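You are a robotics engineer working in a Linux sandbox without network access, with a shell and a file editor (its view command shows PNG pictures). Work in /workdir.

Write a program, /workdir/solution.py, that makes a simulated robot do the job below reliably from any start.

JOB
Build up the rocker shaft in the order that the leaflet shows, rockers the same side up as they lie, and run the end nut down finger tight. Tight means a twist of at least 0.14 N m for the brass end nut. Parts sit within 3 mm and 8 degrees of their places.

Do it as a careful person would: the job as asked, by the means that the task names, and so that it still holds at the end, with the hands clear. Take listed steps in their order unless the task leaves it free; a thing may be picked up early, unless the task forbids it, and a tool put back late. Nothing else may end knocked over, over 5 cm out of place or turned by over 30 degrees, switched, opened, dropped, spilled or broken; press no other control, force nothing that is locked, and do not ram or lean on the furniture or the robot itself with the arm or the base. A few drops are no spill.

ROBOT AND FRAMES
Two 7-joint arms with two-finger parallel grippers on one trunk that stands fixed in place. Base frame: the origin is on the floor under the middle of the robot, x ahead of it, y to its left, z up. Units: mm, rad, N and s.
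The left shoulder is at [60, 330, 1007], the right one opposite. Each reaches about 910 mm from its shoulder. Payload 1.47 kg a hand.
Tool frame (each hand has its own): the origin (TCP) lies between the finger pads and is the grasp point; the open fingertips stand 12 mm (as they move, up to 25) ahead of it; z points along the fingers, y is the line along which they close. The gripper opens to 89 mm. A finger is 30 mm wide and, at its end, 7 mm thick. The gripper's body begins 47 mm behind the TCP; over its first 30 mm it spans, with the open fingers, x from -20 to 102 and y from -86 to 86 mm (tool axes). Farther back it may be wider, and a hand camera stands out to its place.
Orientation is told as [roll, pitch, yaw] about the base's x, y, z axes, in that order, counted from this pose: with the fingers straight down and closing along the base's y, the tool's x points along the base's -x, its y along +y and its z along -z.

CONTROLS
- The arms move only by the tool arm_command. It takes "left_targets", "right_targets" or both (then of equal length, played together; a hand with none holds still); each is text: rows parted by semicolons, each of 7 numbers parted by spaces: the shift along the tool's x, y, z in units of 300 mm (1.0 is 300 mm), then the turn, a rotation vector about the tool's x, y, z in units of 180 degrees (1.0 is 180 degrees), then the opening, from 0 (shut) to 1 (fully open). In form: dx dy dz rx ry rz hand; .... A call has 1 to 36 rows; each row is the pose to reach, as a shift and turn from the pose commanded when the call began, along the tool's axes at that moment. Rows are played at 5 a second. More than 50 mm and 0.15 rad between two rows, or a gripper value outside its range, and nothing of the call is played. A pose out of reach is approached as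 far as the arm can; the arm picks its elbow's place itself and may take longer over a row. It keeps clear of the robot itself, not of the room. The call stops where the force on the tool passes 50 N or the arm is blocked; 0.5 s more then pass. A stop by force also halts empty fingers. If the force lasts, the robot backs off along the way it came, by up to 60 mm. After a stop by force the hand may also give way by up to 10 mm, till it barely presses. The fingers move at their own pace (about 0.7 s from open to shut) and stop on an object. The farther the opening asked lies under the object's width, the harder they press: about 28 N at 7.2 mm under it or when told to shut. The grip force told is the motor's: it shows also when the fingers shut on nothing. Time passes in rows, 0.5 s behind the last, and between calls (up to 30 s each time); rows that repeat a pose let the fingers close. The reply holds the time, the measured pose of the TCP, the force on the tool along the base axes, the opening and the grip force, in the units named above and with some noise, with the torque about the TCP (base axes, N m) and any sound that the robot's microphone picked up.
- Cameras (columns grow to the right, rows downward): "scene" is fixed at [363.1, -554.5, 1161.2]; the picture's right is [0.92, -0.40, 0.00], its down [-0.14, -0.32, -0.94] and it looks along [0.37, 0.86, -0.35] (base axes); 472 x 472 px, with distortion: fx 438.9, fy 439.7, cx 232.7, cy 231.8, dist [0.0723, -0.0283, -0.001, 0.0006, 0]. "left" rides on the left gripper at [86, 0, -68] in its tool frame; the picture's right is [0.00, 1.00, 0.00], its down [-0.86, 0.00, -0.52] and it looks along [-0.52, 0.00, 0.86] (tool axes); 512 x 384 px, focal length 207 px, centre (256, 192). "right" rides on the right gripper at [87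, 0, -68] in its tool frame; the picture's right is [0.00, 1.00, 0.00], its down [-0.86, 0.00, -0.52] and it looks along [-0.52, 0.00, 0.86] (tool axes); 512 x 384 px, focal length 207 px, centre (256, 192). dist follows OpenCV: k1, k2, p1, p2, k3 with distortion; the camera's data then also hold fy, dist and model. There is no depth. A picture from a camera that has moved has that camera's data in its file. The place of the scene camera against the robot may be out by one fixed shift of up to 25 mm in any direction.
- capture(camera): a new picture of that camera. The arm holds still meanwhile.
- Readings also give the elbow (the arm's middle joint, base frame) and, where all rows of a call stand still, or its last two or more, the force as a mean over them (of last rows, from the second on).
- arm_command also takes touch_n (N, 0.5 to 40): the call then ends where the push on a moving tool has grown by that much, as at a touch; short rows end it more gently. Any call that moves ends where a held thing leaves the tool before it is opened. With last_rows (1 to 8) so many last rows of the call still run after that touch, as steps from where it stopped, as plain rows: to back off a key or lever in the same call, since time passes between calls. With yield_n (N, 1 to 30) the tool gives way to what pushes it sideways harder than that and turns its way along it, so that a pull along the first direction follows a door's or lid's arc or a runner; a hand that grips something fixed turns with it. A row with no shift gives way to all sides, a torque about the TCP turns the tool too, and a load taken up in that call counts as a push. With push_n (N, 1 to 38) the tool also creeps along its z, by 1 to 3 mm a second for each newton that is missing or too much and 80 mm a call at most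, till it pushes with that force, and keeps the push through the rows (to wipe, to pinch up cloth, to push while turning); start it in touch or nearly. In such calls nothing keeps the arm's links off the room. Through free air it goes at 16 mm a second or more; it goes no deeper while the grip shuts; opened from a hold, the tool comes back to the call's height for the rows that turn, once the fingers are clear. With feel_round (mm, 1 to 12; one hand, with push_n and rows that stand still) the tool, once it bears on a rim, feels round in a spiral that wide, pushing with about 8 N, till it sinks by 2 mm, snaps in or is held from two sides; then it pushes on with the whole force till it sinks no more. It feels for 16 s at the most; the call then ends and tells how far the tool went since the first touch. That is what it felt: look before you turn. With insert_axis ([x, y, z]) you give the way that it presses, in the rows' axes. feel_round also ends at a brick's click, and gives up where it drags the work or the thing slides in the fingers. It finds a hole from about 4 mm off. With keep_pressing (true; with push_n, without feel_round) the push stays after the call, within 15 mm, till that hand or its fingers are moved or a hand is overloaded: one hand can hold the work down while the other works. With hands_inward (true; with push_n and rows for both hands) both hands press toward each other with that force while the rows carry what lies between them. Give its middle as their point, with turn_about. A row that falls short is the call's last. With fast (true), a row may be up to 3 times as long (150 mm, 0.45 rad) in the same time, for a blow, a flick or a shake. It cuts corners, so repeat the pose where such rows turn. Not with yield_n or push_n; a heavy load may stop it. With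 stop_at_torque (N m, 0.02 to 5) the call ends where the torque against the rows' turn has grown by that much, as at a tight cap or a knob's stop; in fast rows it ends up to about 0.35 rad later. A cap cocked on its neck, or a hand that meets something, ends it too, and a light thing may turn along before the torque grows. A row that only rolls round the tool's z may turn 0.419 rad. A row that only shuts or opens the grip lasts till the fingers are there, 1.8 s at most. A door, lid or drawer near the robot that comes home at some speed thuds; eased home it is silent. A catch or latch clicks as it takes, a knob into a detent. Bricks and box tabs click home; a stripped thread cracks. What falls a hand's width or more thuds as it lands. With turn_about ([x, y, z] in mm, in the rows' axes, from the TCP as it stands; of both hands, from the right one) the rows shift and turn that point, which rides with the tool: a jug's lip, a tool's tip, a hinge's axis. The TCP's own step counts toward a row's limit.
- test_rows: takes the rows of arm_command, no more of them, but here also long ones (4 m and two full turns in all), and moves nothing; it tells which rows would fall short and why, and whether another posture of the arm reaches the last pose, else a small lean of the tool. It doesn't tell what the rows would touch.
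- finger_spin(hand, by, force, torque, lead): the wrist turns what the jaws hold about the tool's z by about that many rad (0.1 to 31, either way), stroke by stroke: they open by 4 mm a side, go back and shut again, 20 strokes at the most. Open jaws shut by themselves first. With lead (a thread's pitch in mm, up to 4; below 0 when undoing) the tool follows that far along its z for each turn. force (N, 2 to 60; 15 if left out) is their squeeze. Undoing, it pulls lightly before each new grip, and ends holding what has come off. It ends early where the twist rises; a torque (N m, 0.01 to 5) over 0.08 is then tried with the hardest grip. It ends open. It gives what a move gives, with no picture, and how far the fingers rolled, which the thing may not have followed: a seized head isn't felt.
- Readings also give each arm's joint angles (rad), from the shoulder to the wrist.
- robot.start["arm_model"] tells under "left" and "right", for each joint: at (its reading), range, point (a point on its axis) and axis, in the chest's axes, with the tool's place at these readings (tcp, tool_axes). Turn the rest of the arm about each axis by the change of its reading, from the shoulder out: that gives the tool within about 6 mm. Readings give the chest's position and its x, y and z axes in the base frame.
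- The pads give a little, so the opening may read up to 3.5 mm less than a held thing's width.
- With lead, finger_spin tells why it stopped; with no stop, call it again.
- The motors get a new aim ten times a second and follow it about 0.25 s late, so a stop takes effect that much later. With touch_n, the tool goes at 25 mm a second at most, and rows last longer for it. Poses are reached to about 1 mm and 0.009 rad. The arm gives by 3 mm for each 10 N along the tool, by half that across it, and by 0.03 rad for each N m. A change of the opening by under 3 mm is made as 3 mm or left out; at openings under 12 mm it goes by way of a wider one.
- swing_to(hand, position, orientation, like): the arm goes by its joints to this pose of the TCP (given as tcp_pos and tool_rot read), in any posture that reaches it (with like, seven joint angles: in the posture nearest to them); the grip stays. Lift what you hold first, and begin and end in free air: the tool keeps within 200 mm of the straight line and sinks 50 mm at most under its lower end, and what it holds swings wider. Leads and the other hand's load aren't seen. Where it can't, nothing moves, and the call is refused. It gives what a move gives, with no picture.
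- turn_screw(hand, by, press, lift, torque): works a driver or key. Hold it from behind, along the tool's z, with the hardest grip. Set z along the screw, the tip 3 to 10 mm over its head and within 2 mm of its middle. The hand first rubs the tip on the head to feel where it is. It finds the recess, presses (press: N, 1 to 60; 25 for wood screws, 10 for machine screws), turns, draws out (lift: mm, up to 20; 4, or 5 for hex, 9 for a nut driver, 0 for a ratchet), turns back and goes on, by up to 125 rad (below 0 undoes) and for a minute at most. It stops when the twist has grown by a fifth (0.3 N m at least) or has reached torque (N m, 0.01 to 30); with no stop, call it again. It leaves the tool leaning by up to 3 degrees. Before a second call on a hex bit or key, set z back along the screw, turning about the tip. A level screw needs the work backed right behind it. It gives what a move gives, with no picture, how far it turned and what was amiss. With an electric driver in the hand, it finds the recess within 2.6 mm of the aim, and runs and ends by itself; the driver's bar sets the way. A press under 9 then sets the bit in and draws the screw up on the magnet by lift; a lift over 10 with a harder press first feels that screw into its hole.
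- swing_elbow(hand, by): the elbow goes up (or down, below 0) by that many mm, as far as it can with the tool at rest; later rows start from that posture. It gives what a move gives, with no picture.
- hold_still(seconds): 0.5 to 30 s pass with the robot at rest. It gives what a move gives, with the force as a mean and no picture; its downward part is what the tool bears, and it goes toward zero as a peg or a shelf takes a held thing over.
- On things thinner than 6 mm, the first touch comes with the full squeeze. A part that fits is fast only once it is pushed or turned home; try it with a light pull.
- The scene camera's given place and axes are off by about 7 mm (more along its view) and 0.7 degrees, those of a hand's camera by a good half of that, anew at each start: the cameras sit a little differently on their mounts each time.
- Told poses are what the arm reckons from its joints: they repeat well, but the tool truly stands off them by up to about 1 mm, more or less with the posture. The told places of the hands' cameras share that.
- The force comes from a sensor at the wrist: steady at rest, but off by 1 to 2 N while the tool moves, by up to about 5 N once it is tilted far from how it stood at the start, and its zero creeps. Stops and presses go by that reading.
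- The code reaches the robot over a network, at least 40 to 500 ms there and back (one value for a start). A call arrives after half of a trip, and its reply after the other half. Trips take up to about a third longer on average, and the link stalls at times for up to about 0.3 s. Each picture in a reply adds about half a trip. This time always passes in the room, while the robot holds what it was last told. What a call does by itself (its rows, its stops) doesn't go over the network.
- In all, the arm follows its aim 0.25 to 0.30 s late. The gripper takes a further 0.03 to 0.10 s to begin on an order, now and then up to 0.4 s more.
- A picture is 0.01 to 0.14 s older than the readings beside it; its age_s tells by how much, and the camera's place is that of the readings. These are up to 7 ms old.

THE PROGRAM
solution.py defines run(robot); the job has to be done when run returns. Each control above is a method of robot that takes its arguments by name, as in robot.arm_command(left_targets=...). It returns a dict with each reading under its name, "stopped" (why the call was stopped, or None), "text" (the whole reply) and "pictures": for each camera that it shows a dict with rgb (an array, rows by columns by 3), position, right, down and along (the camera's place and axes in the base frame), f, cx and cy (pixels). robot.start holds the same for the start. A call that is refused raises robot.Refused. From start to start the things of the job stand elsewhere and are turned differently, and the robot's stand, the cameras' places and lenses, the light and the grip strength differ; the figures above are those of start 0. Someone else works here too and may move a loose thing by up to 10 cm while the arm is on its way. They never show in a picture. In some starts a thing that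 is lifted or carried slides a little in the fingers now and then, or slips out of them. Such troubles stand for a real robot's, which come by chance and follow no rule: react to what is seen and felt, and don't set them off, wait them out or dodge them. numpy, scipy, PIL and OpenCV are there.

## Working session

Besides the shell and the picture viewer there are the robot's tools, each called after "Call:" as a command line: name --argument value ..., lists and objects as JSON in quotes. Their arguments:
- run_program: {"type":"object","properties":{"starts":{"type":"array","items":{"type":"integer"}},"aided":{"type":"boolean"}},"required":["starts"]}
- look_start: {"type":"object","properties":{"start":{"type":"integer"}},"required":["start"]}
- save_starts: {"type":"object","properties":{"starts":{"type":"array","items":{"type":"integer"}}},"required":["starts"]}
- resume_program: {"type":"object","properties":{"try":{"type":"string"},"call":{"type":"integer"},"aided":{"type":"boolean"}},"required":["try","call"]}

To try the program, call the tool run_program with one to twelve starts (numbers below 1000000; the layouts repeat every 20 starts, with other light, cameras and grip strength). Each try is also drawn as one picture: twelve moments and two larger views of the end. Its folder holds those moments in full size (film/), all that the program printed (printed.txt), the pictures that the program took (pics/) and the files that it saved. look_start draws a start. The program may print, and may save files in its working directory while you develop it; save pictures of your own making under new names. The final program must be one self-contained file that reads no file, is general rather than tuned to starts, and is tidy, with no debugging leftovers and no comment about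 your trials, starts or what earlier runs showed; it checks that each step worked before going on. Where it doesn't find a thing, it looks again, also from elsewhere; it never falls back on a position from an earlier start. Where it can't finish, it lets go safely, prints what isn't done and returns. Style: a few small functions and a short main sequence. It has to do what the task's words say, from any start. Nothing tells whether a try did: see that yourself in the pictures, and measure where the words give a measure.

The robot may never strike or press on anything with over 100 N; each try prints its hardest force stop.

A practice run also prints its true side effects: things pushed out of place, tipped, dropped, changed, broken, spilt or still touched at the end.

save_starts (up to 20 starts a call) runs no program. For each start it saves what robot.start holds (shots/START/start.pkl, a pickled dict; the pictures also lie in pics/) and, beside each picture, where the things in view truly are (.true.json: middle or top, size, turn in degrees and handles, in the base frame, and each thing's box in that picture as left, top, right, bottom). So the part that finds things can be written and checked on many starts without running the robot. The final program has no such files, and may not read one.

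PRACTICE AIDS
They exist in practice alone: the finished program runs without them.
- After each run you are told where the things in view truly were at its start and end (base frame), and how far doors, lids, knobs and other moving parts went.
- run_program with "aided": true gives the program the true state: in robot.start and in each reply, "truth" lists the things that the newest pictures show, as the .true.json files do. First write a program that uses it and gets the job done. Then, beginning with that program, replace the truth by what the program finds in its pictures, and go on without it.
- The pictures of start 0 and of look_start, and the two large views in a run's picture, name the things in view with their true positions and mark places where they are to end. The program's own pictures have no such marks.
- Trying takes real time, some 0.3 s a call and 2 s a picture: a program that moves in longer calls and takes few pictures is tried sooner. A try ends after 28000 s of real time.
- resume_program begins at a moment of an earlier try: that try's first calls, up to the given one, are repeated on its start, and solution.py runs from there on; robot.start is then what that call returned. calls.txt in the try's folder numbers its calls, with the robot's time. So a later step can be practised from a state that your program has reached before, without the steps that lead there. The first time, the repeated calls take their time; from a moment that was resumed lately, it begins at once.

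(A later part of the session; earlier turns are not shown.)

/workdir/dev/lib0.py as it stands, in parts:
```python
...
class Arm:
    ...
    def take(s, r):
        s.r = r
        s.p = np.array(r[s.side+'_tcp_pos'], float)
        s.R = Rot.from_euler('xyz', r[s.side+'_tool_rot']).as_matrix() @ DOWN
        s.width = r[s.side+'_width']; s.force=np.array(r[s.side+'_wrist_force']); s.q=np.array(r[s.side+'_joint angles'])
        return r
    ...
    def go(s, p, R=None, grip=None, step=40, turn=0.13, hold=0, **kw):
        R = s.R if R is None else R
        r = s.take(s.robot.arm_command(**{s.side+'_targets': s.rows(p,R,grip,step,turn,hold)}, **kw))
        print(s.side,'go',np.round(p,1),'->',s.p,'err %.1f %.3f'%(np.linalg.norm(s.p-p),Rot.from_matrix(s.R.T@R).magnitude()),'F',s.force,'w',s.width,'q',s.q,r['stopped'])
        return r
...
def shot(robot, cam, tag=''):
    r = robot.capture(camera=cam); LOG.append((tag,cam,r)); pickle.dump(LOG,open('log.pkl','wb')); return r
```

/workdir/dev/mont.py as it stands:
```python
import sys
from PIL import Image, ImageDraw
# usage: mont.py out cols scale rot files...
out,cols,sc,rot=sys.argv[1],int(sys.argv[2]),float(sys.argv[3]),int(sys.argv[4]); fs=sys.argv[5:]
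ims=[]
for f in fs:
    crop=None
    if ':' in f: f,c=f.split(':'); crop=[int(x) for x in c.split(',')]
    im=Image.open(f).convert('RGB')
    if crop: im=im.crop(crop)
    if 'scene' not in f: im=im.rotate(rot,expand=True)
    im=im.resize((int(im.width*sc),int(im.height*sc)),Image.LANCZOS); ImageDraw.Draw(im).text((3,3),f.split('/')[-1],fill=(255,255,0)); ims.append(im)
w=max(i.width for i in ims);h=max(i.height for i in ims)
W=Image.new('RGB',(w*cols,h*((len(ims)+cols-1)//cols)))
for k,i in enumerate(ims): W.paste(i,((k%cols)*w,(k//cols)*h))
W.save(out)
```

View /workdir/v/a.png

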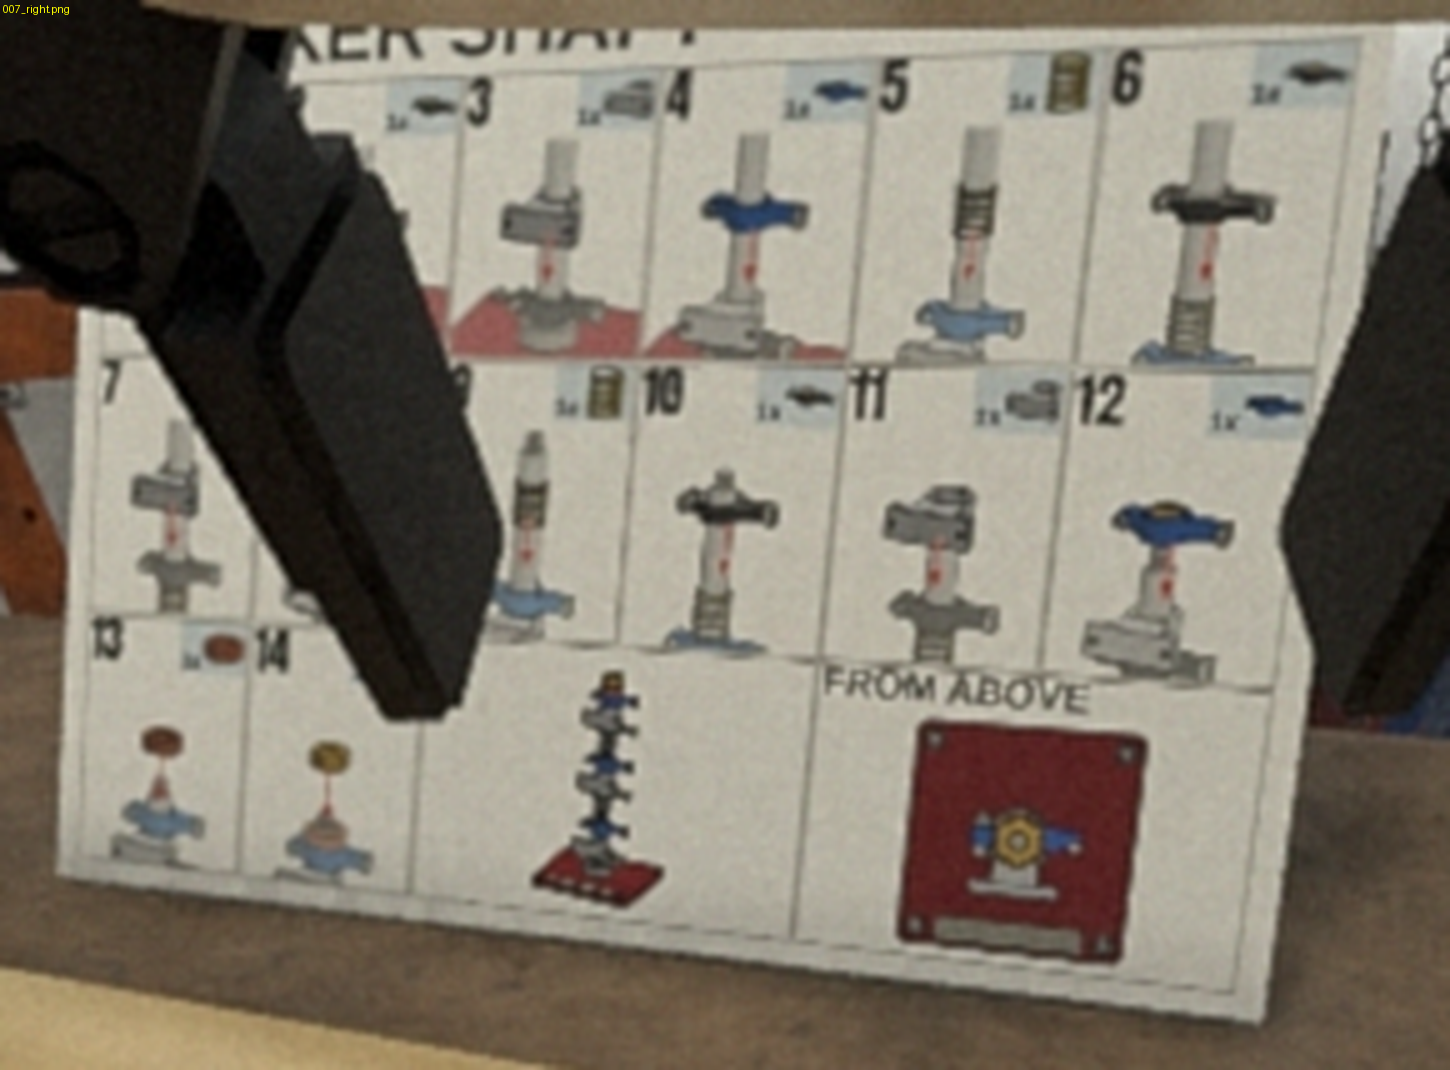

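View /workdir/v/c.png

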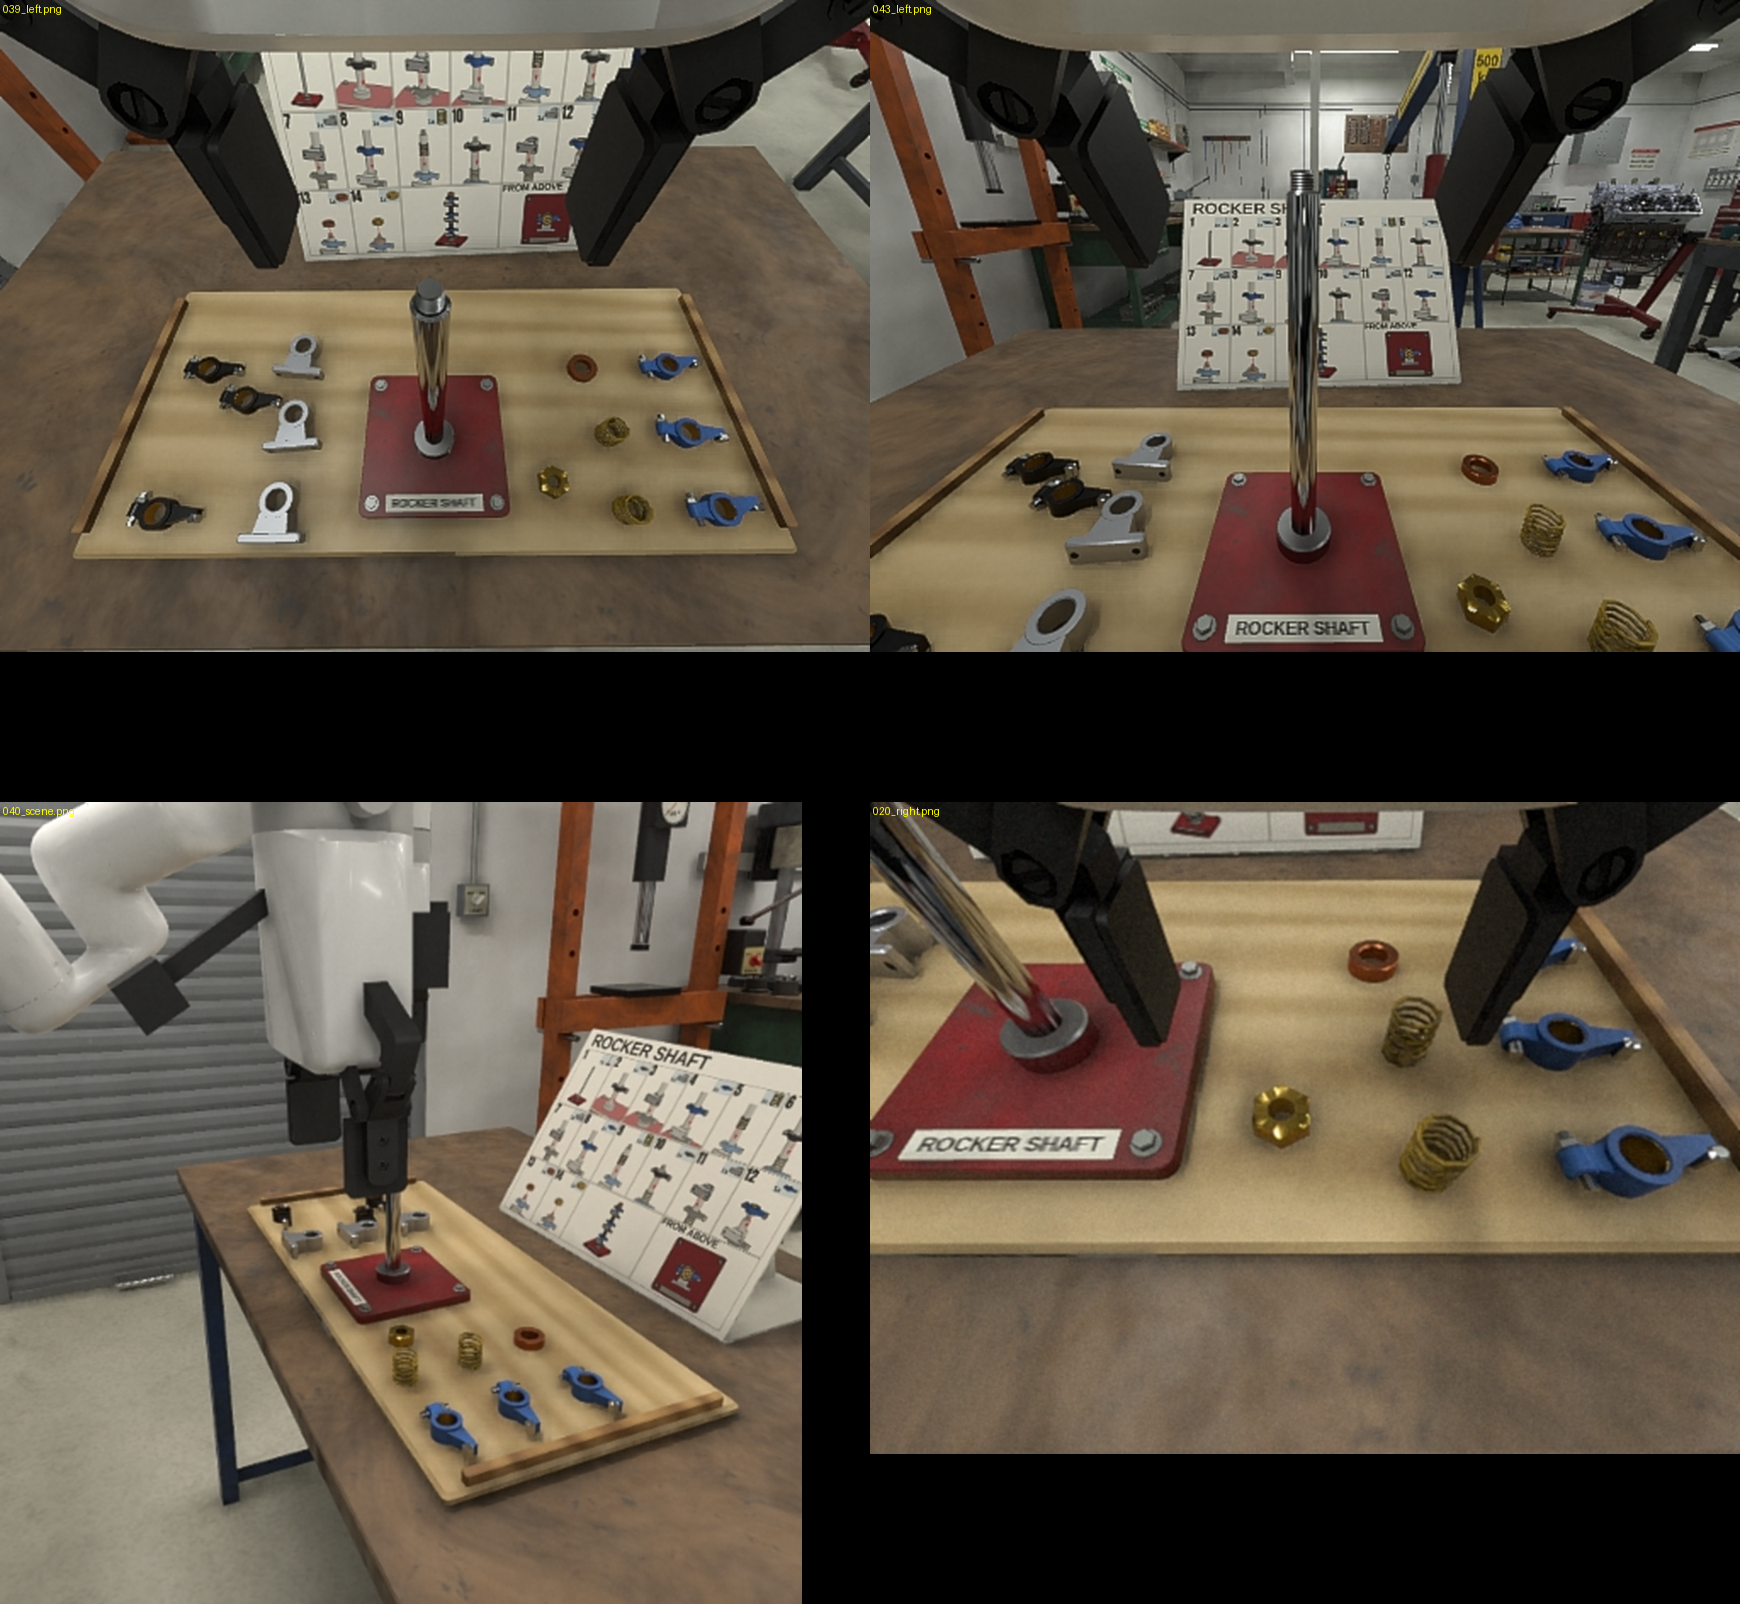

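```bash
cd /workdir; cat > dev/kin.py <<'EOF'
import numpy as np, pickle
from scipy.spatial.transform import Rotation as Rot
from scipy.optimize import least_squares
DOWN = np.diag([-1.0, 1.0, -1.0])
def tool_axes(az, tilt):
    return Rot.from_euler('yz', [-np.radians(tilt), np.radians(az)]).as_matrix() @ DOWN
class Kin:
    def __init__(s, start, side):
        m=start['arm_model'][side]; c=np.array(start['chest position'])
        s.at=np.array(m['at']); s.lo,s.hi=np.array(m['range']).T; s.pt=np.array(m['point'])+c; s.ax=np.array(m['axis']); s.ax/=np.linalg.norm(s.ax,axis=1)[:,None]
        s.tcp=np.array(m['tcp'])+c; s.R0=Rot.from_matrix(np.array(m['tool_axes']).T).as_matrix()
    def fk(s,q):
        Rs=Rot.from_rotvec(s.ax*(q-s.at)[:,None]).as_matrix()
        R=np.eye(3);t=np.zeros(3);P=[];A=[]
        for i in range(7):
            P.append(R@s.pt[i]+t);A.append(R@s.ax[i])
            t=t+R@(s.pt[i]-Rs[i]@s.pt[i]);R=R@Rs[i]
        return R@s.tcp+t,R@s.R0,np.array(P),np.array(A)
    def ik(s,p,R,q,pref=None,n=80):
        q=np.array(q,float)
        for _ in range(n):
            pp,RR,P,A=s.fk(q)
            e=np.r_[(p-pp)/300,Rot.from_matrix(R@RR.T).as_rotvec()]
            J=np.r_[np.cross(A,pp-P).T/300,A.T]
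            Ji=J.T@np.linalg.inv(J@J.T+1e-3*np.eye(6))
            dq=Ji@e
            if pref is not None: dq+=0.1*(np.eye(7)-Ji@J)@(pref-q)
            q=np.clip(q+dq*min(1,.3/max(1e-9,abs(dq).max())),s.lo,s.hi)
        return q,np.linalg.norm(e)*300
EOF
cat > /tmp/t.py <<'EOF'
import sys; sys.path.insert(0,'dev')
from kin import *
np.set_printoptions(precision=2,suppress=True,linewidth=200)
st=pickle.load(open('shots/0/start.pkl','rb'))
for side,poses in [('left',[(x,y,z,az) for (x,y,z) in [(621,410,781),(766,410,781),(620,305,781),(780,311,781),(685,160,800),(685,160,1060)] for az in (0,-65,-75)]),('right',[(x,y,z,az) for (x,y,z) in [(622,-109,781),(767,-109,781),(765,-10,781),(685,160,830),(685,160,1060)] for az in (0,40,65,75)])]:
    K=Kin(st,side)
    for x,y,z,az in poses:
        out=[]
        for q7 in (-2,2):
            q0=np.array([0,.3,0,1.4,0,1,q7])
            q,e=K.ik(np.array([x,y,z]),tool_axes(az,37),q0)
            out.append(f'{q} e{e:.0f} el{K.fk(q)[2][3].round(0)}')
        print(side,x,y,z,az,*out)
EOF
python3 /tmp/t.py
```

```text
left 621 410 781 0 [-0.33  0.51  0.09  2.34 -0.34 -0.35 -3.05] e0 el[ 240.  387. 1237.] [-0.68  0.59  0.66  2.3   0.61 -0.37  2.26] e0 el[ 234.  430. 1227.]
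left 621 410 781 -65 [-1.43  2.06  1.78  1.83 -1.54  1.43 -3.05] e271 el[147. 584. 879.] [-0.44  0.59  0.12  1.88  0.85  0.81  1.02] e0 el[ 249.  412. 1221.]
left 621 410 781 -75 [-1.35  2.06  1.87  1.73 -1.52  1.56 -3.05] e321 el[167. 579. 883.] [-0.44  0.65  0.11  1.78  0.74  0.94  0.96] e0 el[ 259.  418. 1210.]
left 766 410 781 0 [-0.31  0.82  0.18  1.74 -0.32 -0.04 -3.05] e0 el[ 299.  398. 1170.] [-0.16  0.8   0.11  1.72  0.47 -0.03  2.55] e0 el[ 304.  364. 1173.]
left 766 410 781 -65 [-0.85  1.91  2.    1.08 -1.53  1.41 -3.05] e334 el[282. 512. 929.] [-0.39  1.04  0.19  1.13  0.59  0.97  1.37] e0 el[ 321.  427. 1112.]
left 766 410 781 -75 [-0.72  1.84  2.06  0.83 -1.48  1.53 -3.05] e407 el[307. 486. 951.] [-0.38  1.17  0.18  0.88  0.52  1.18  1.31] e0 el[ 332.  429. 1075.]
left 620 305 781 0 [ 0.35  0.52 -0.39  2.36 -0.41 -0.38 -2.64] e0 el[ 243.  284. 1237.] [ 0.02  0.49  0.1   2.37  0.28 -0.38  2.94] e0 el[ 245.  322. 1240.]
left 620 305 781 -65 [-1.36  1.95  1.63  1.96 -1.55  1.22 -3.05] e207 el[169. 586. 901.] [-0.33  0.53  0.23  2.01  0.94  0.63  1.08] e0 el[ 246.  381. 1233.]
left 620 305 781 -75 [-1.27  2.06  1.76  1.86 -1.54  1.42 -3.05] e266 el[186. 567. 878.] [-0.32  0.58  0.2   1.92  0.82  0.77  1.04] e0 el[ 256.  385. 1224.]
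left 780 311 781 0 [-0.01  0.83  0.    1.69 -0.36 -0.02 -2.79] e0 el[ 311.  334. 1167.] [ 0.12  0.83 -0.06  1.69  0.3  -0.02  2.93] e0 el[ 310.  304. 1167.]
left 780 311 781 -65 [-0.76  1.91  1.93  1.15 -1.55  1.3  -3.05] e287 el[299. 488. 927.] [-0.27  1.01  0.24  1.21  0.58  0.83  1.48] e0 el[ 328.  391. 1120.]
left 780 311 781 -75 [-0.64  1.88  2.03  0.95 -1.52  1.44 -3.05] e358 el[318. 463. 939.] [-0.26  1.11  0.23  1.    0.51  1.03  1.4 ] e0 el[ 338.  393. 1091.]
left 685 160 800 0 [ 0.55  0.63 -0.38  1.96 -0.83 -0.06 -1.99] e0 el[ 252.  236. 1214.] [ 0.76  0.68 -0.41  1.99  0.58 -0.08  3.05] e0 el[ 235.  193. 1204.]
left 685 160 800 -65 [-0.91  1.81  1.63  1.72 -1.57  1.06 -3.05] e145 el[277. 523. 940.] [-0.14  0.68  0.36  1.78  0.75  0.48  1.48] e0 el[ 283.  343. 1204.]
left 685 160 800 -75 [-0.84  1.93  1.78  1.62 -1.56  1.25 -3.05] e215 el[283. 503. 914.] [-0.14  0.72  0.32  1.68  0.69  0.64  1.38] e0 el[ 290.  345. 1195.]
left 685 160 1060 0 [ 0.17  0.17  0.14  1.82 -0.39  0.56 -2.58] e0 el[ 157.  306. 1287.] [ 1.46  0.54 -1.36  1.81  0.61  0.62  3.05] e0 el[ 128.  176. 1252.]
left 685 160 1060 -65 [-0.63  1.66  2.25  1.48 -1.53  1.62 -3.05] e116 el[ 322.  472. 1014.] [-0.05  0.32  0.19  1.55  0.58  0.99  1.87] e0 el[ 202.  327. 1269.]
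left 685 160 1060 -75 [-0.55  1.67  2.34  1.35 -1.52  1.74 -3.05] e176 el[ 332.  451. 1013.] [-0.08  0.4   0.21  1.42  0.57  1.14  1.74] e0 el[ 223.  333. 1256.]
right 622 -109 781 0 [ 0.83  0.63 -0.58  2.01 -1.33 -0.07 -1.34] e0 el[ 221. -195. 1218.] [ 1.01  0.68 -0.48  2.11  0.77 -0.15  3.05] e0 el[ 198. -156. 1205.]
right 622 -109 781 40 [-0.16  0.65  0.39  2.14 -0.67 -0.19 -3.05] e0 el[ 276. -345. 1211.] [-0.2   0.67  0.68  2.12  0.76 -0.19  1.89] e0 el[ 275. -340. 1212.]
right 622 -109 781 65 [-0.94  1.63  1.42  1.93 -1.57  0.81 -3.05] e81 el[ 274. -536.  983.] [-0.12  0.61  0.47  1.99  0.93  0.29  1.36] e0 el[ 268. -331. 1220.]
right 622 -109 781 75 [-0.93  1.84  1.57  1.86 -1.56  1.05 -3.05] e160 el[ 271. -525.  930.] [-0.1   0.63  0.4   1.92  0.84  0.46  1.3 ] e0 el[ 272. -330. 1216.]
right 767 -109 781 0 [ 0.39  0.89 -0.14  1.52 -0.65  0.15 -2.18] e0 el[ 303. -237. 1152.] [ 0.84  1.03 -0.59  1.51  0.78  0.18  3.05] e0 el[ 265. -146. 1121.]
right 767 -109 781 40 [-0.41  1.19  0.88  1.45 -1.08  0.35 -3.05] e0 el[ 337. -407. 1084.] [0.06 0.91 0.3  1.52 0.43 0.17 2.22] e0 el[ 320. -298. 1148.]
right 767 -109 781 65 [-0.53  1.83  1.74  1.24 -1.56  1.06 -3.05] e186 el[ 332. -430.  939.] [-0.02  0.99  0.33  1.31  0.5   0.56  1.74] e0 el[ 332. -318. 1126.]
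right 767 -109 781 75 [-0.44  1.88  1.89  1.1  -1.55  1.22 -3.05] e262 el[ 338. -407.  934.] [-0.02  1.06  0.32  1.16  0.47  0.75  1.62] e0 el[ 340. -319. 1108.]
right 765 -10 781 0 [ 0.49  1.   -0.07  1.28 -0.69  0.35 -2.07] e0 el[ 304. -204. 1121.] [ 1.17  1.53 -1.29  1.22  1.45  0.68  3.05] e18 el[ 220.  -79. 1005.]
right 765 -10 781 40 [-0.06  1.13  0.63  1.31 -0.79  0.28 -3.05] e0 el[ 345. -316. 1092.] [0.28 1.   0.2  1.36 0.26 0.19 2.53] e0 el[ 320. -245. 1123.]
right 765 -10 781 65 [-0.3   1.79  1.7   1.08 -1.56  0.99 -3.05] e159 el[ 350. -364.  951.] [0.14 1.09 0.34 1.16 0.39 0.53 1.95] e0 el[ 337. -272. 1100.]
right 765 -10 781 75 [-0.21  1.83  1.87  0.93 -1.55  1.13 -3.05] e242 el[ 351. -341.  947.] [0.14 1.16 0.34 1.   0.38 0.72 1.81] e0 el[ 343. -273. 1079.]
right 685 160 830 0 [ 0.7   1.06  0.08  1.01 -0.78  0.72 -1.91] e0 el[ 272. -146. 1106.] [ 1.3   1.71 -1.76  0.97  1.55  1.04  3.05] e151 el[186. -62. 976.]
right 685 160 830 40 [ 0.43  0.99  0.31  1.27 -0.52  0.3  -2.86] e0 el[ 300. -201. 1127.] [0.66 0.95 0.01 1.29 0.06 0.25 3.05] e0 el[ 272. -165. 1134.]
right 685 160 830 65 [-0.03  1.61  1.56  1.09 -1.54  0.9  -3.05] e56 el[ 354. -286.  994.] [0.43 1.01 0.31 1.18 0.22 0.44 2.35] e0 el[ 304. -201. 1120.]
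right 685 160 830 75 [ 0.02  1.71  1.75  0.98 -1.56  1.03 -3.05] e141 el[ 351. -273.  977.] [0.39 1.07 0.35 1.06 0.27 0.59 2.14] e0 el[ 312. -206. 1105.]
right 685 160 1060 0 [ 0.85  1.1  -0.39  0.34 -0.08  1.24 -2.38] e3 el[ 262. -131. 1097.] [ 1.    1.21 -1.42  0.41  0.94  1.29  3.05] e201 el[ 252. -124. 1103.]
right 685 160 1060 40 [ 0.44  0.76  0.4   0.99 -0.34  0.79 -3.03] e0 el[ 266. -210. 1185.] [ 0.7   0.73 -0.08  1.    0.11  0.77  3.05] e0 el[ 241. -181. 1190.]
right 685 160 1060 65 [ 0.18  1.33  1.86  0.72 -1.5   1.31 -3.05] e87 el[ 328. -231. 1092.] [0.47 0.85 0.26 0.79 0.15 0.95 2.55] e0 el[ 279. -202. 1162.]
right 685 160 1060 75 [ 0.32  1.25  1.64  0.42 -1.17  1.33 -3.05] e185 el[ 307. -194. 1103.] [0.46 1.07 0.42 0.4  0.05 1.2  2.41] e1 el[ 301. -185. 1106.]
```

```bash
cd /workdir; cat > dev/e2.py <<'EOF'
def swing(A,p,R,like):
    r=A.take(A.robot.swing_to(hand=A.side,position=[float(x) for x in p],orientation=[float(x) for x in Rot.from_matrix(R@DOWN).as_euler('xyz')],like=like)); print('swing',A.p,A.q,r['stopped'])
def still(A):
    r=A.take(A.robot.hold_still(seconds=0.6)); return r
def run(robot):
    L,Rr=Arm(robot,'left'),Arm(robot,'right')
    swing(L,[560,560,950],tool_axes(-70,0),[-0.4,.5,.1,1.8,.5,1,1])
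    for w in (89,67,54,45,29,10):
        L.go([560,560,780],tool_axes(-90,0),grip=w,hold=3)
        r=L.go([560,560,740],touch_n=3,step=4); 
        if w==89: print(r['text'])
        still(L); print('TOUCH tilt 0 w',L.width,L.p,L.force)
    for t,w in ((20,29),(37,45),(37,29),(42,29),(47,29),(52,29),(60,29)):
        L.go([560,560,830 if t>50 else 800],tool_axes(-90,t),grip=w,hold=3)
        r=L.go([560,560,740],touch_n=3,step=4); still(L); print('TOUCH tilt',t,'w',L.width,L.p,L.force,r['left_moment'])
    L.go([560,560,900],tool_axes(-70,37))
    u=np.array([np.cos(np.radians(-70)),np.sin(np.radians(-70)),0]); S=np.array([685,160,0])
    L.go(S-70*u+[0,0,900],tool_axes(-70,37),grip=45)
    for t,z in ((25,830),(30,830),(35,830),(40,830),(30,950),(35,950),(40,950),(0,1010)):
        L.go(S-(80 if t==0 else 50)*u+[0,0,z],tool_axes(-70,t),grip=45,hold=1)
        if t==0: break
        r=L.go(S+50*u+[0,0,z],touch_n=3,step=5); still(L); print('SHAFT tilt',t,'z',z,'ahead',(S-L.p)@u,L.force,r['left_moment'])
        L.go(S-50*u+[0,0,z])
    L.go([450,150,1000],tool_axes(0,0),grip=29)
    swing(Rr,[450,-120,1000],tool_axes(90,60),[0,.5,.3,1.8,.5,1,1])
    shot(robot,'right'); shot(robot,'scene')
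    L.go([450,150,1000],tool_axes(-90,0),grip=29)
    shot(robot,'right')
    L.go([450,150,1000],tool_axes(-90,0),grip=45,hold=3)
    shot(robot,'right'); shot(robot,'left')
EOF
cat dev/lib0.py dev/e2.py > solution.py
```

```text
(no output)
```

Call:
run_program --starts '[12]' --aided true

```text
start 12: the program ran to its end; ended at 140 s after 80 calls; force stops 0; side effects: none; picture: runs/003_start12/film.png
truly, at the start (base frame, mm): black exhaust rocker middle [692.0, 406.0, 760.0], turned -82.0 degrees; alloy pedestal middle [700.0, 304.0, 762.0], turned -86.0 degrees; blue inlet rocker middle [767.0, -109.0, 760.0], turned -85.0 degrees; yellow spacer spring middle [620.0, -20.0, 767.0], turned -90.0 degrees; black exhaust rocker middle [621.0, 410.0, 760.0], turned -96.0 degrees; alloy pedestal middle [780.0, 311.0, 762.0], turned -95.0 degrees; blue inlet rocker middle [691.0, -105.0, 760.0], turned -98.0 degrees; yellow spacer spring middle [690.0, -20.0, 767.0], turned -90.0 degrees; black exhaust rocker middle [766.0, 410.0, 760.0], turned -94.0 degrees; alloy pedestal middle [620.0, 305.0, 762.0], turned -90.0 degrees; blue inlet rocker middle [622.0, -109.0, 760.0], turned -86.0 degrees; bronze thrust collar middle [765.0, -10.0, 757.0], turned -90.0 degrees; brass end nut middle [645.0, 45.0, 758.0], turned -90.0 degrees; rocker shaft stand middle [685.0, 160.0, 884.0], turned -90.0 degrees; rocker job board middle [735.0, 160.0, 752.0], turned -90.0 degrees
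truly, at the end (base frame, mm): black exhaust rocker middle [692.0, 406.0, 760.0], turned -82.0 degrees; alloy pedestal middle [700.0, 304.0, 762.0], turned -86.0 degrees; blue inlet rocker middle [767.0, -109.0, 760.0], turned -85.0 degrees; yellow spacer spring middle [620.0, -20.0, 767.0], turned -90.0 degrees; black exhaust rocker middle [621.0, 410.0, 760.0], turned -96.0 degrees; alloy pedestal middle [780.0, 311.0, 762.0], turned -95.0 degrees; blue inlet rocker middle [691.0, -105.0, 760.0], turned -98.0 degrees; yellow spacer spring middle [690.0, -20.0, 767.0], turned -90.0 degrees; black exhaust rocker middle [766.0, 410.0, 760.0], turned -94.0 degrees; alloy pedestal middle [620.0, 305.0, 762.0], turned -90.0 degrees; blue inlet rocker middle [622.0, -109.0, 760.0], turned -86.0 degrees; bronze thrust collar middle [765.0, -10.0, 757.0], turned -90.0 degrees; brass end nut middle [645.0, 45.0, 758.0], turned -90.0 degrees; rocker shaft stand middle [686.0, 161.0, 884.0], turned -91.0 degrees; rocker job board middle [735.0, 160.0, 752.0], turned -90.0 degrees
1.3 -0.1] w 44.8 q [0.037 0.447 0.12  1.614 0.529 0.894 1.763] stopped in row 12 (left hand): the force on the tool changed by as much as was asked; the commanded pose now lies on the row's line, as far along as the tool got
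SHAFT tilt 30 z 950 ahead 1.3497716834328517 [-0.1  1.   0.4] [-0.04, -0.04, 0.02]
left go [667.9 207.  950. ] -> [667.6 206.3 949.2] err 1.1 0.002 F [-0.4  0.2 -0.3] w 44.8 q [-0.028  0.379  0.103  1.709  0.56   0.913  1.669] None
left go [667.9 207.  950. ] -> [668.4 207.2 950.6] err 0.8 0.003 F [-0.4  0.   0.3] w 44.8 q [-0.077  0.372  0.133  1.74   0.677  0.899  1.562] None
left go [702.1 113.  950. ] -> [685.8 157.1 949.8] err 47.0 0.002 F [-0.4  0.3  0.1] w 44.8 q [0.002 0.442 0.148 1.651 0.648 0.857 1.66 ] stopped in row 13 (left hand): the force on the tool changed by as much as was asked; the commanded pose now lies on the row's line, as far along as the tool got
SHAFT tilt 35 z 950 ahead -2.9047554528610733 [-0.4  0.4 -0.1] [0.0, -0.05, 0.03]
left go [667.9 207.  950. ] -> [667.5 206.6 950.2] err 0.6 0.003 F [-0.6  0.2  0.5] w 44.8 q [-0.073  0.37   0.129  1.744  0.682  0.895  1.56 ] None
left go [667.9 207.  950. ] -> [668.  206.8 950.2] err 0.3 0.005 F [0.  0.  0.4] w 44.8 q [-0.115  0.37   0.154  1.765  0.784  0.897  1.466] None
left go [702.1 113.  950. ] -> [688.  153.8 949.9] err 43.2 0.004 F [ 0.1  1.8 -0.8] w 44.8 q [-0.033  0.445  0.175  1.674  0.759  0.841  1.562] stopped in row 14 (left hand): the force on the tool changed by as much as was asked; the commanded pose now lies on the row's line, as far along as the tool got
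SHAFT tilt 40 z 950 ahead -6.817952664517053 [ 0.1  2.2 -0.6] [-0.11, -0.02, 0.01]
left go [667.9 207.  950. ] -> [667.6 206.5 950.5] err 0.8 0.003 F [-0.4  0.1  0.1] w 44.8 q [-0.112  0.368  0.152  1.768  0.787  0.895  1.466] None
left go [ 657.6  235.2 1010. ] -> [ 658.   235.6 1010.1] err 0.6 0.005 F [-0.1  0.1  0.7] w 44.8 q [ 0.176  0.468 -0.028  1.29   0.016  1.386  2.07 ] None
left go [ 450  150 1000] -> [ 449.3  150.  1000.7] err 1.0 0.004 F [0.  0.  0.3] w 28.8 q [ 1.691  1.354 -2.093  2.002  1.134  1.929  2.691] None
swing [ 450.4 -119.9  999.3] [ 0.168 -0.155 -0.11   2.377  1.155  1.208  1.011] None
left go [ 450  150 1000] -> [450.5 150.3 999.2] err 1.0 0.007 F [-0.3  0.4  0.2] w 28.8 q [ 1.815  1.115 -1.991  2.018  0.972  1.717  1.223] None
left go [ 450  150 1000] -> [450.6 150.4 999.4] err 0.9 0.006 F [-0.1  0.2  0.1] w 44.8 q [ 1.815  1.115 -1.991  2.018  0.972  1.717  1.225] None
```

```bash
cd /workdir; grep -E "TOUCH|SHAFT|swing" runs/003_start12/printed.txt; sed -n 4,26p runs/003_start12/printed.txt | cut -c1-200; P=runs/003_start12/pics; ls $P | grep png; python3 dev/mont.py v/a.png 2 1.8 180 $(ls $P/*_right.png | tail -3) $(ls $P/*_scene.png | tail -1)
```

```text
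swing [560.1 560.3 949.6] [-0.159  0.297 -0.311  1.728  0.099  1.134  1.421] None
TOUCH tilt 0 w 88.7 [560.5 560.1 751.7] [-0.1  0.   0.9]
TOUCH tilt 0 w 66.8 [560.1 559.7 759.9] [-0.4 -0.3  0.7]
TOUCH tilt 0 w 54.0 [560.1 559.8 762.2] [-0.1 -0.1  0.5]
TOUCH tilt 0 w 44.8 [560.2 560.6 763.8] [-0.1  0.2  0.3]
TOUCH tilt 0 w 28.8 [559.8 559.8 765.2] [-0.4 -0.1  0.3]
TOUCH tilt 0 w 10.1 [560.3 560.4 765.2] [-0.1  0.6  0.4]
TOUCH tilt 20 w 28.8 [559.7 559.3 768.6] [-0.5  0.3  0.6] [0.0, -0.08, 0.04]
TOUCH tilt 37 w 44.8 [560.  560.4 768.1] [-0.2  0.3  0.5] [-0.02, -0.02, 0.03]
TOUCH tilt 37 w 28.8 [560.  559.9 769.2] [-0.2  0.1  0.3] [0.0, -0.03, 0.02]
TOUCH tilt 42 w 28.8 [560.4 559.8 768.6] [0.  0.5 0.3] [-0.03, -0.02, 0.01]
TOUCH tilt 47 w 28.8 [560.  559.3 768.3] [-0.4  0.6  0.6] [-0.01, -0.06, 0.05]
TOUCH tilt 52 w 28.8 [559.9 560.4 775.8] [-0.3  0.   0.1] [0.01, -0.01, 0.02]
TOUCH tilt 60 w 28.8 [560.5 560.  790.5] [-0.3  0.7  0.6] [-0.01, -0.01, 0.03]
SHAFT tilt 25 z 830 ahead 24.349436534025116 [-0.2  0.   0.2] [-0.03, -0.05, 0.02]
SHAFT tilt 30 z 830 ahead 15.63482506609801 [-0.2  0.   0.5] [0.0, -0.02, 0.02]
SHAFT tilt 35 z 830 ahead 6.706709840600256 [-0.2  0.3  0.2] [0.01, 0.0, 0.01]
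SHAFT tilt 40 z 830 ahead -0.8543601396264224 [ 0.  -0.2  0.1] [-0.04, -0.04, 0.01]
SHAFT tilt 30 z 950 ahead 1.3497716834328517 [-0.1  1.   0.4] [-0.04, -0.04, 0.02]
SHAFT tilt 35 z 950 ahead -2.9047554528610733 [-0.4  0.4 -0.1] [0.0, -0.05, 0.03]
SHAFT tilt 40 z 950 ahead -6.817952664517053 [ 0.1  2.2 -0.6] [-0.11, -0.02, 0.01]
swing [ 450.4 -119.9  999.3] [ 0.168 -0.155 -0.11   2.377  1.155  1.208  1.011] None
t: 10.3
left_tcp_pos: [560.5, 560.1, 751.7]
left_tool_rot: [0.01, 0.002, -1.573]
left_wrist_force: [-0.3, 0.4, 1.1]
left_moment: [-0.05, -0.04, 0.0]
left_width: 88.7
left_finger_force: 0.1
left_joint angles: [-0.241, 0.588, -0.201, 1.913, 0.19, 0.648, 1.007]
left_elbow: [256.9, 389.1, 1222.0]
right_tcp_pos: [521.2, -61.3, 1026.5]
right_tool_rot: [0.0, 0.0, 0.0]
right_wrist_force: [-0.1, 0.0, 0.4]
right_moment: [0.01, -0.03, 0.0]
right_width: 88.7
right_finger_force: 0.0
right_joint angles: [0.073, 0.215, 0.513, 1.635, -0.108, 1.321, -2.538]
right_elbow: [165.1, -297.0, 1284.1]
left joints allow a turn about the tool's z of: [4.887, -2.443]
chest position: [-0.0, -0.1, 1007.0]
chest axes: [[1.0, 0.0, 0.0], [0.0, 1.0, 0.0], [0.0, 0.0, 1.0]]
stopped in row 10 (left hand): the force on the tool changed by as much as was asked; the commanded pose now lies on the row's line, as far along as the tool got
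TOUCH tilt 0 w 88.7 [560.5 560.1 751.7] [-0.1  0.   0.9]
left go [560 560 780] -> [559.6 560.4 779.6] err 0.7 0.011 F [ 0.1  0.3 -0.1] w 66.8 q [-0.223  0.538 -0.225  1.895  0.166  0.733  1.035] None
000_left.png
000_right.png
000_scene.png
096_right.png
097_scene.png
099_right.png
101_right.png
102_left.png
```

View /workdir/v/a.png

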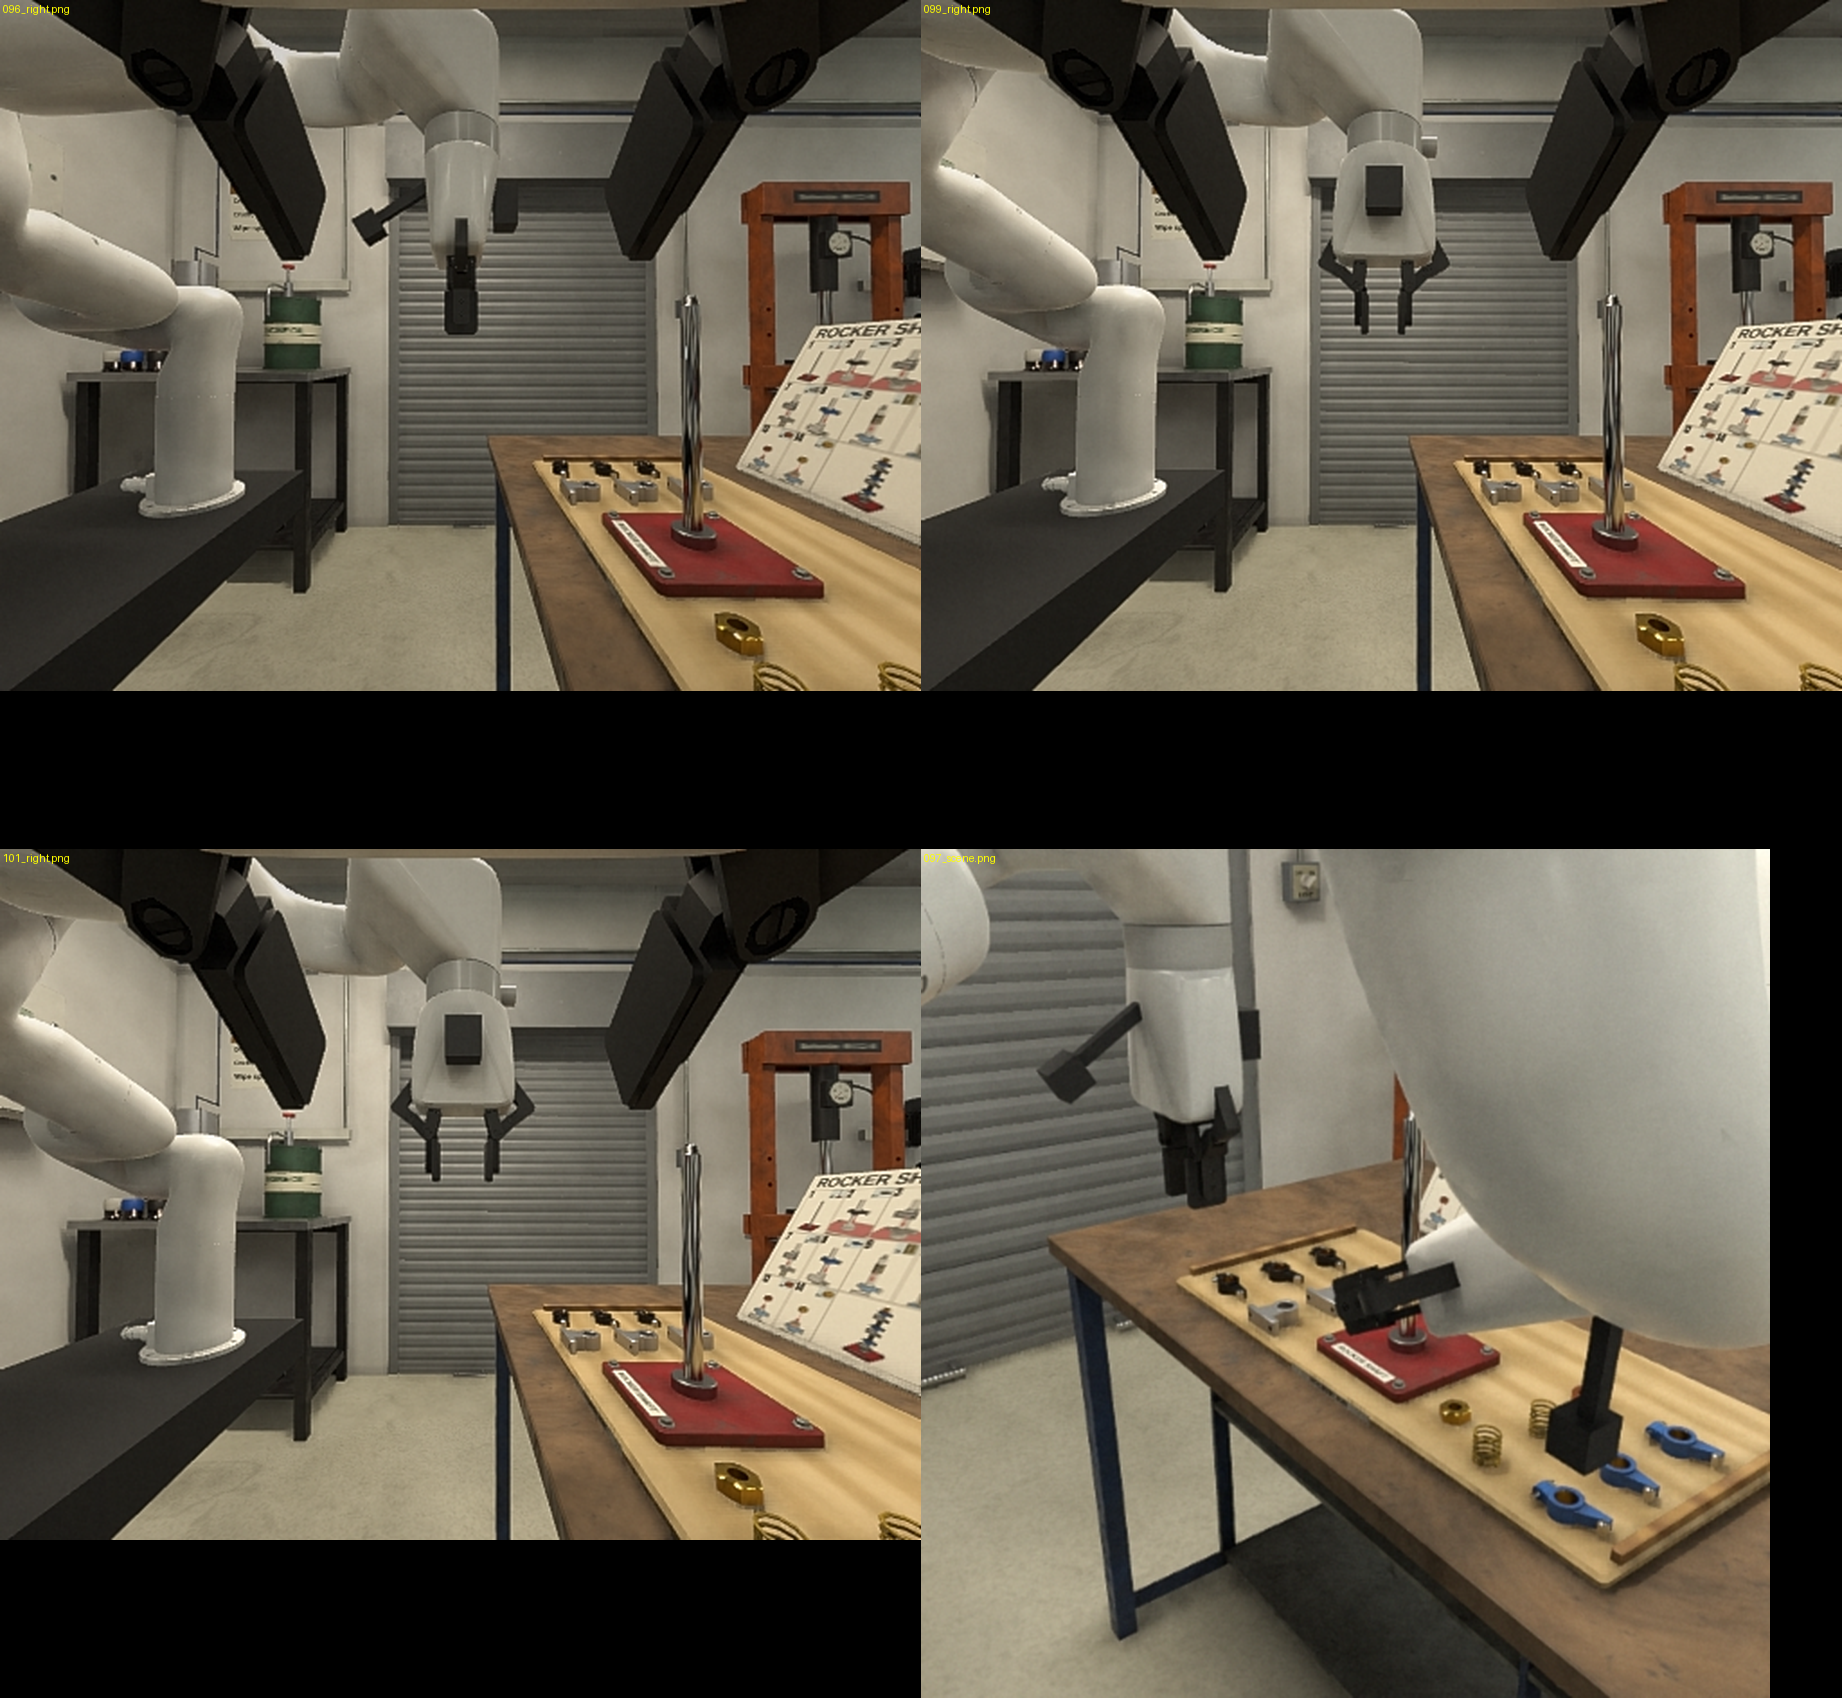

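```bash
cd /workdir; python3 dev/mont.py v/a.png 2 3.4 180 shots/12/pics/000_left.png:0,190,256,384 shots/3/pics/000_left.png:0,190,256,384 runs/002_start0/pics/029_left.png:0,190,256,384 runs/002_start0/pics/013_right.png:0,190,256,384; cat runs/002_start0/pics/013_right.json; python3 - <<'EOF'
import pickle,numpy as np,sys
sys.path.insert(0,'dev')
from kin import *
np.set_printoptions(precision=4,suppress=True)
for i in range(6):
    s=pickle.load(open(f'shots/{i}/start.pkl','rb'))
    for side in ('left','right'):
        p=s['pictures'][side]; R=Rot.from_euler('xyz',s[side+'_tool_rot']).as_matrix()@DOWN
        print(i,side,R.T@(p['position']-s[side+'_tcp_pos']),R.T@p['along'],R.T@p['right'])
EOF
```

```text
{"position": [604.0, -104.9, 897.6], "right": [0.0015, 1.0, 0.0001], "down": [0.8579, -0.0014, 0.5139], "along": [0.5139, -0.0007, -0.8579], "f": 206.9, "cx": 256.0, "cy": 192.0, "age_s": 0.023}0 left [ 85.4952   1.3067 -67.6543] [-0.5166  0.0004  0.8562] [-0.001   1.     -0.0012]
0 right [ 86.5016   0.727  -67.5   ] [-0.5168  0.0017  0.8561] [-0.0005  1.     -0.0023]
1 left [ 85.6  -0.5 -67.7] [-0.5167  0.0006  0.8561] [-0.001   1.     -0.0013]
1 right [ 85.9659   0.0929 -67.4724] [-0.5173  0.0004  0.8559] [-0.002   1.     -0.0018]
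2 left [ 87.6018  -0.6898 -67.5015] [-0.5181  0.0011  0.8553] [-0.0013  1.     -0.0021]
2 right [ 87.1016  -0.8612 -67.6984] [-0.5181  0.0021  0.8554] [-0.0001  1.     -0.0024]
3 left [ 85.4  -1.1 -67.6] [-0.516   0.0002  0.8566] [0.0002 1.     0.    ]
3 right [ 85.8  -0.3 -67.5] [-0.5156  0.0012  0.8568] [ 0.0008  1.     -0.001 ]
4 left [ 87.9   0.3 -67.6] [-0.5168  0.0009  0.8561] [-0.0013  1.     -0.0019]
4 right [ 87.6     -0.1652 -67.4005] [-0.517   0.0003  0.8561] [-0.0019  1.     -0.0014]
5 left [ 85.5  -0.3 -67.3] [-0.5178 -0.001   0.8555] [0.0008 1.     0.0016]
5 right [ 86.    0.2 -67.3] [-0.517  -0.0008  0.8559] [-0.0003  1.      0.0008]
```

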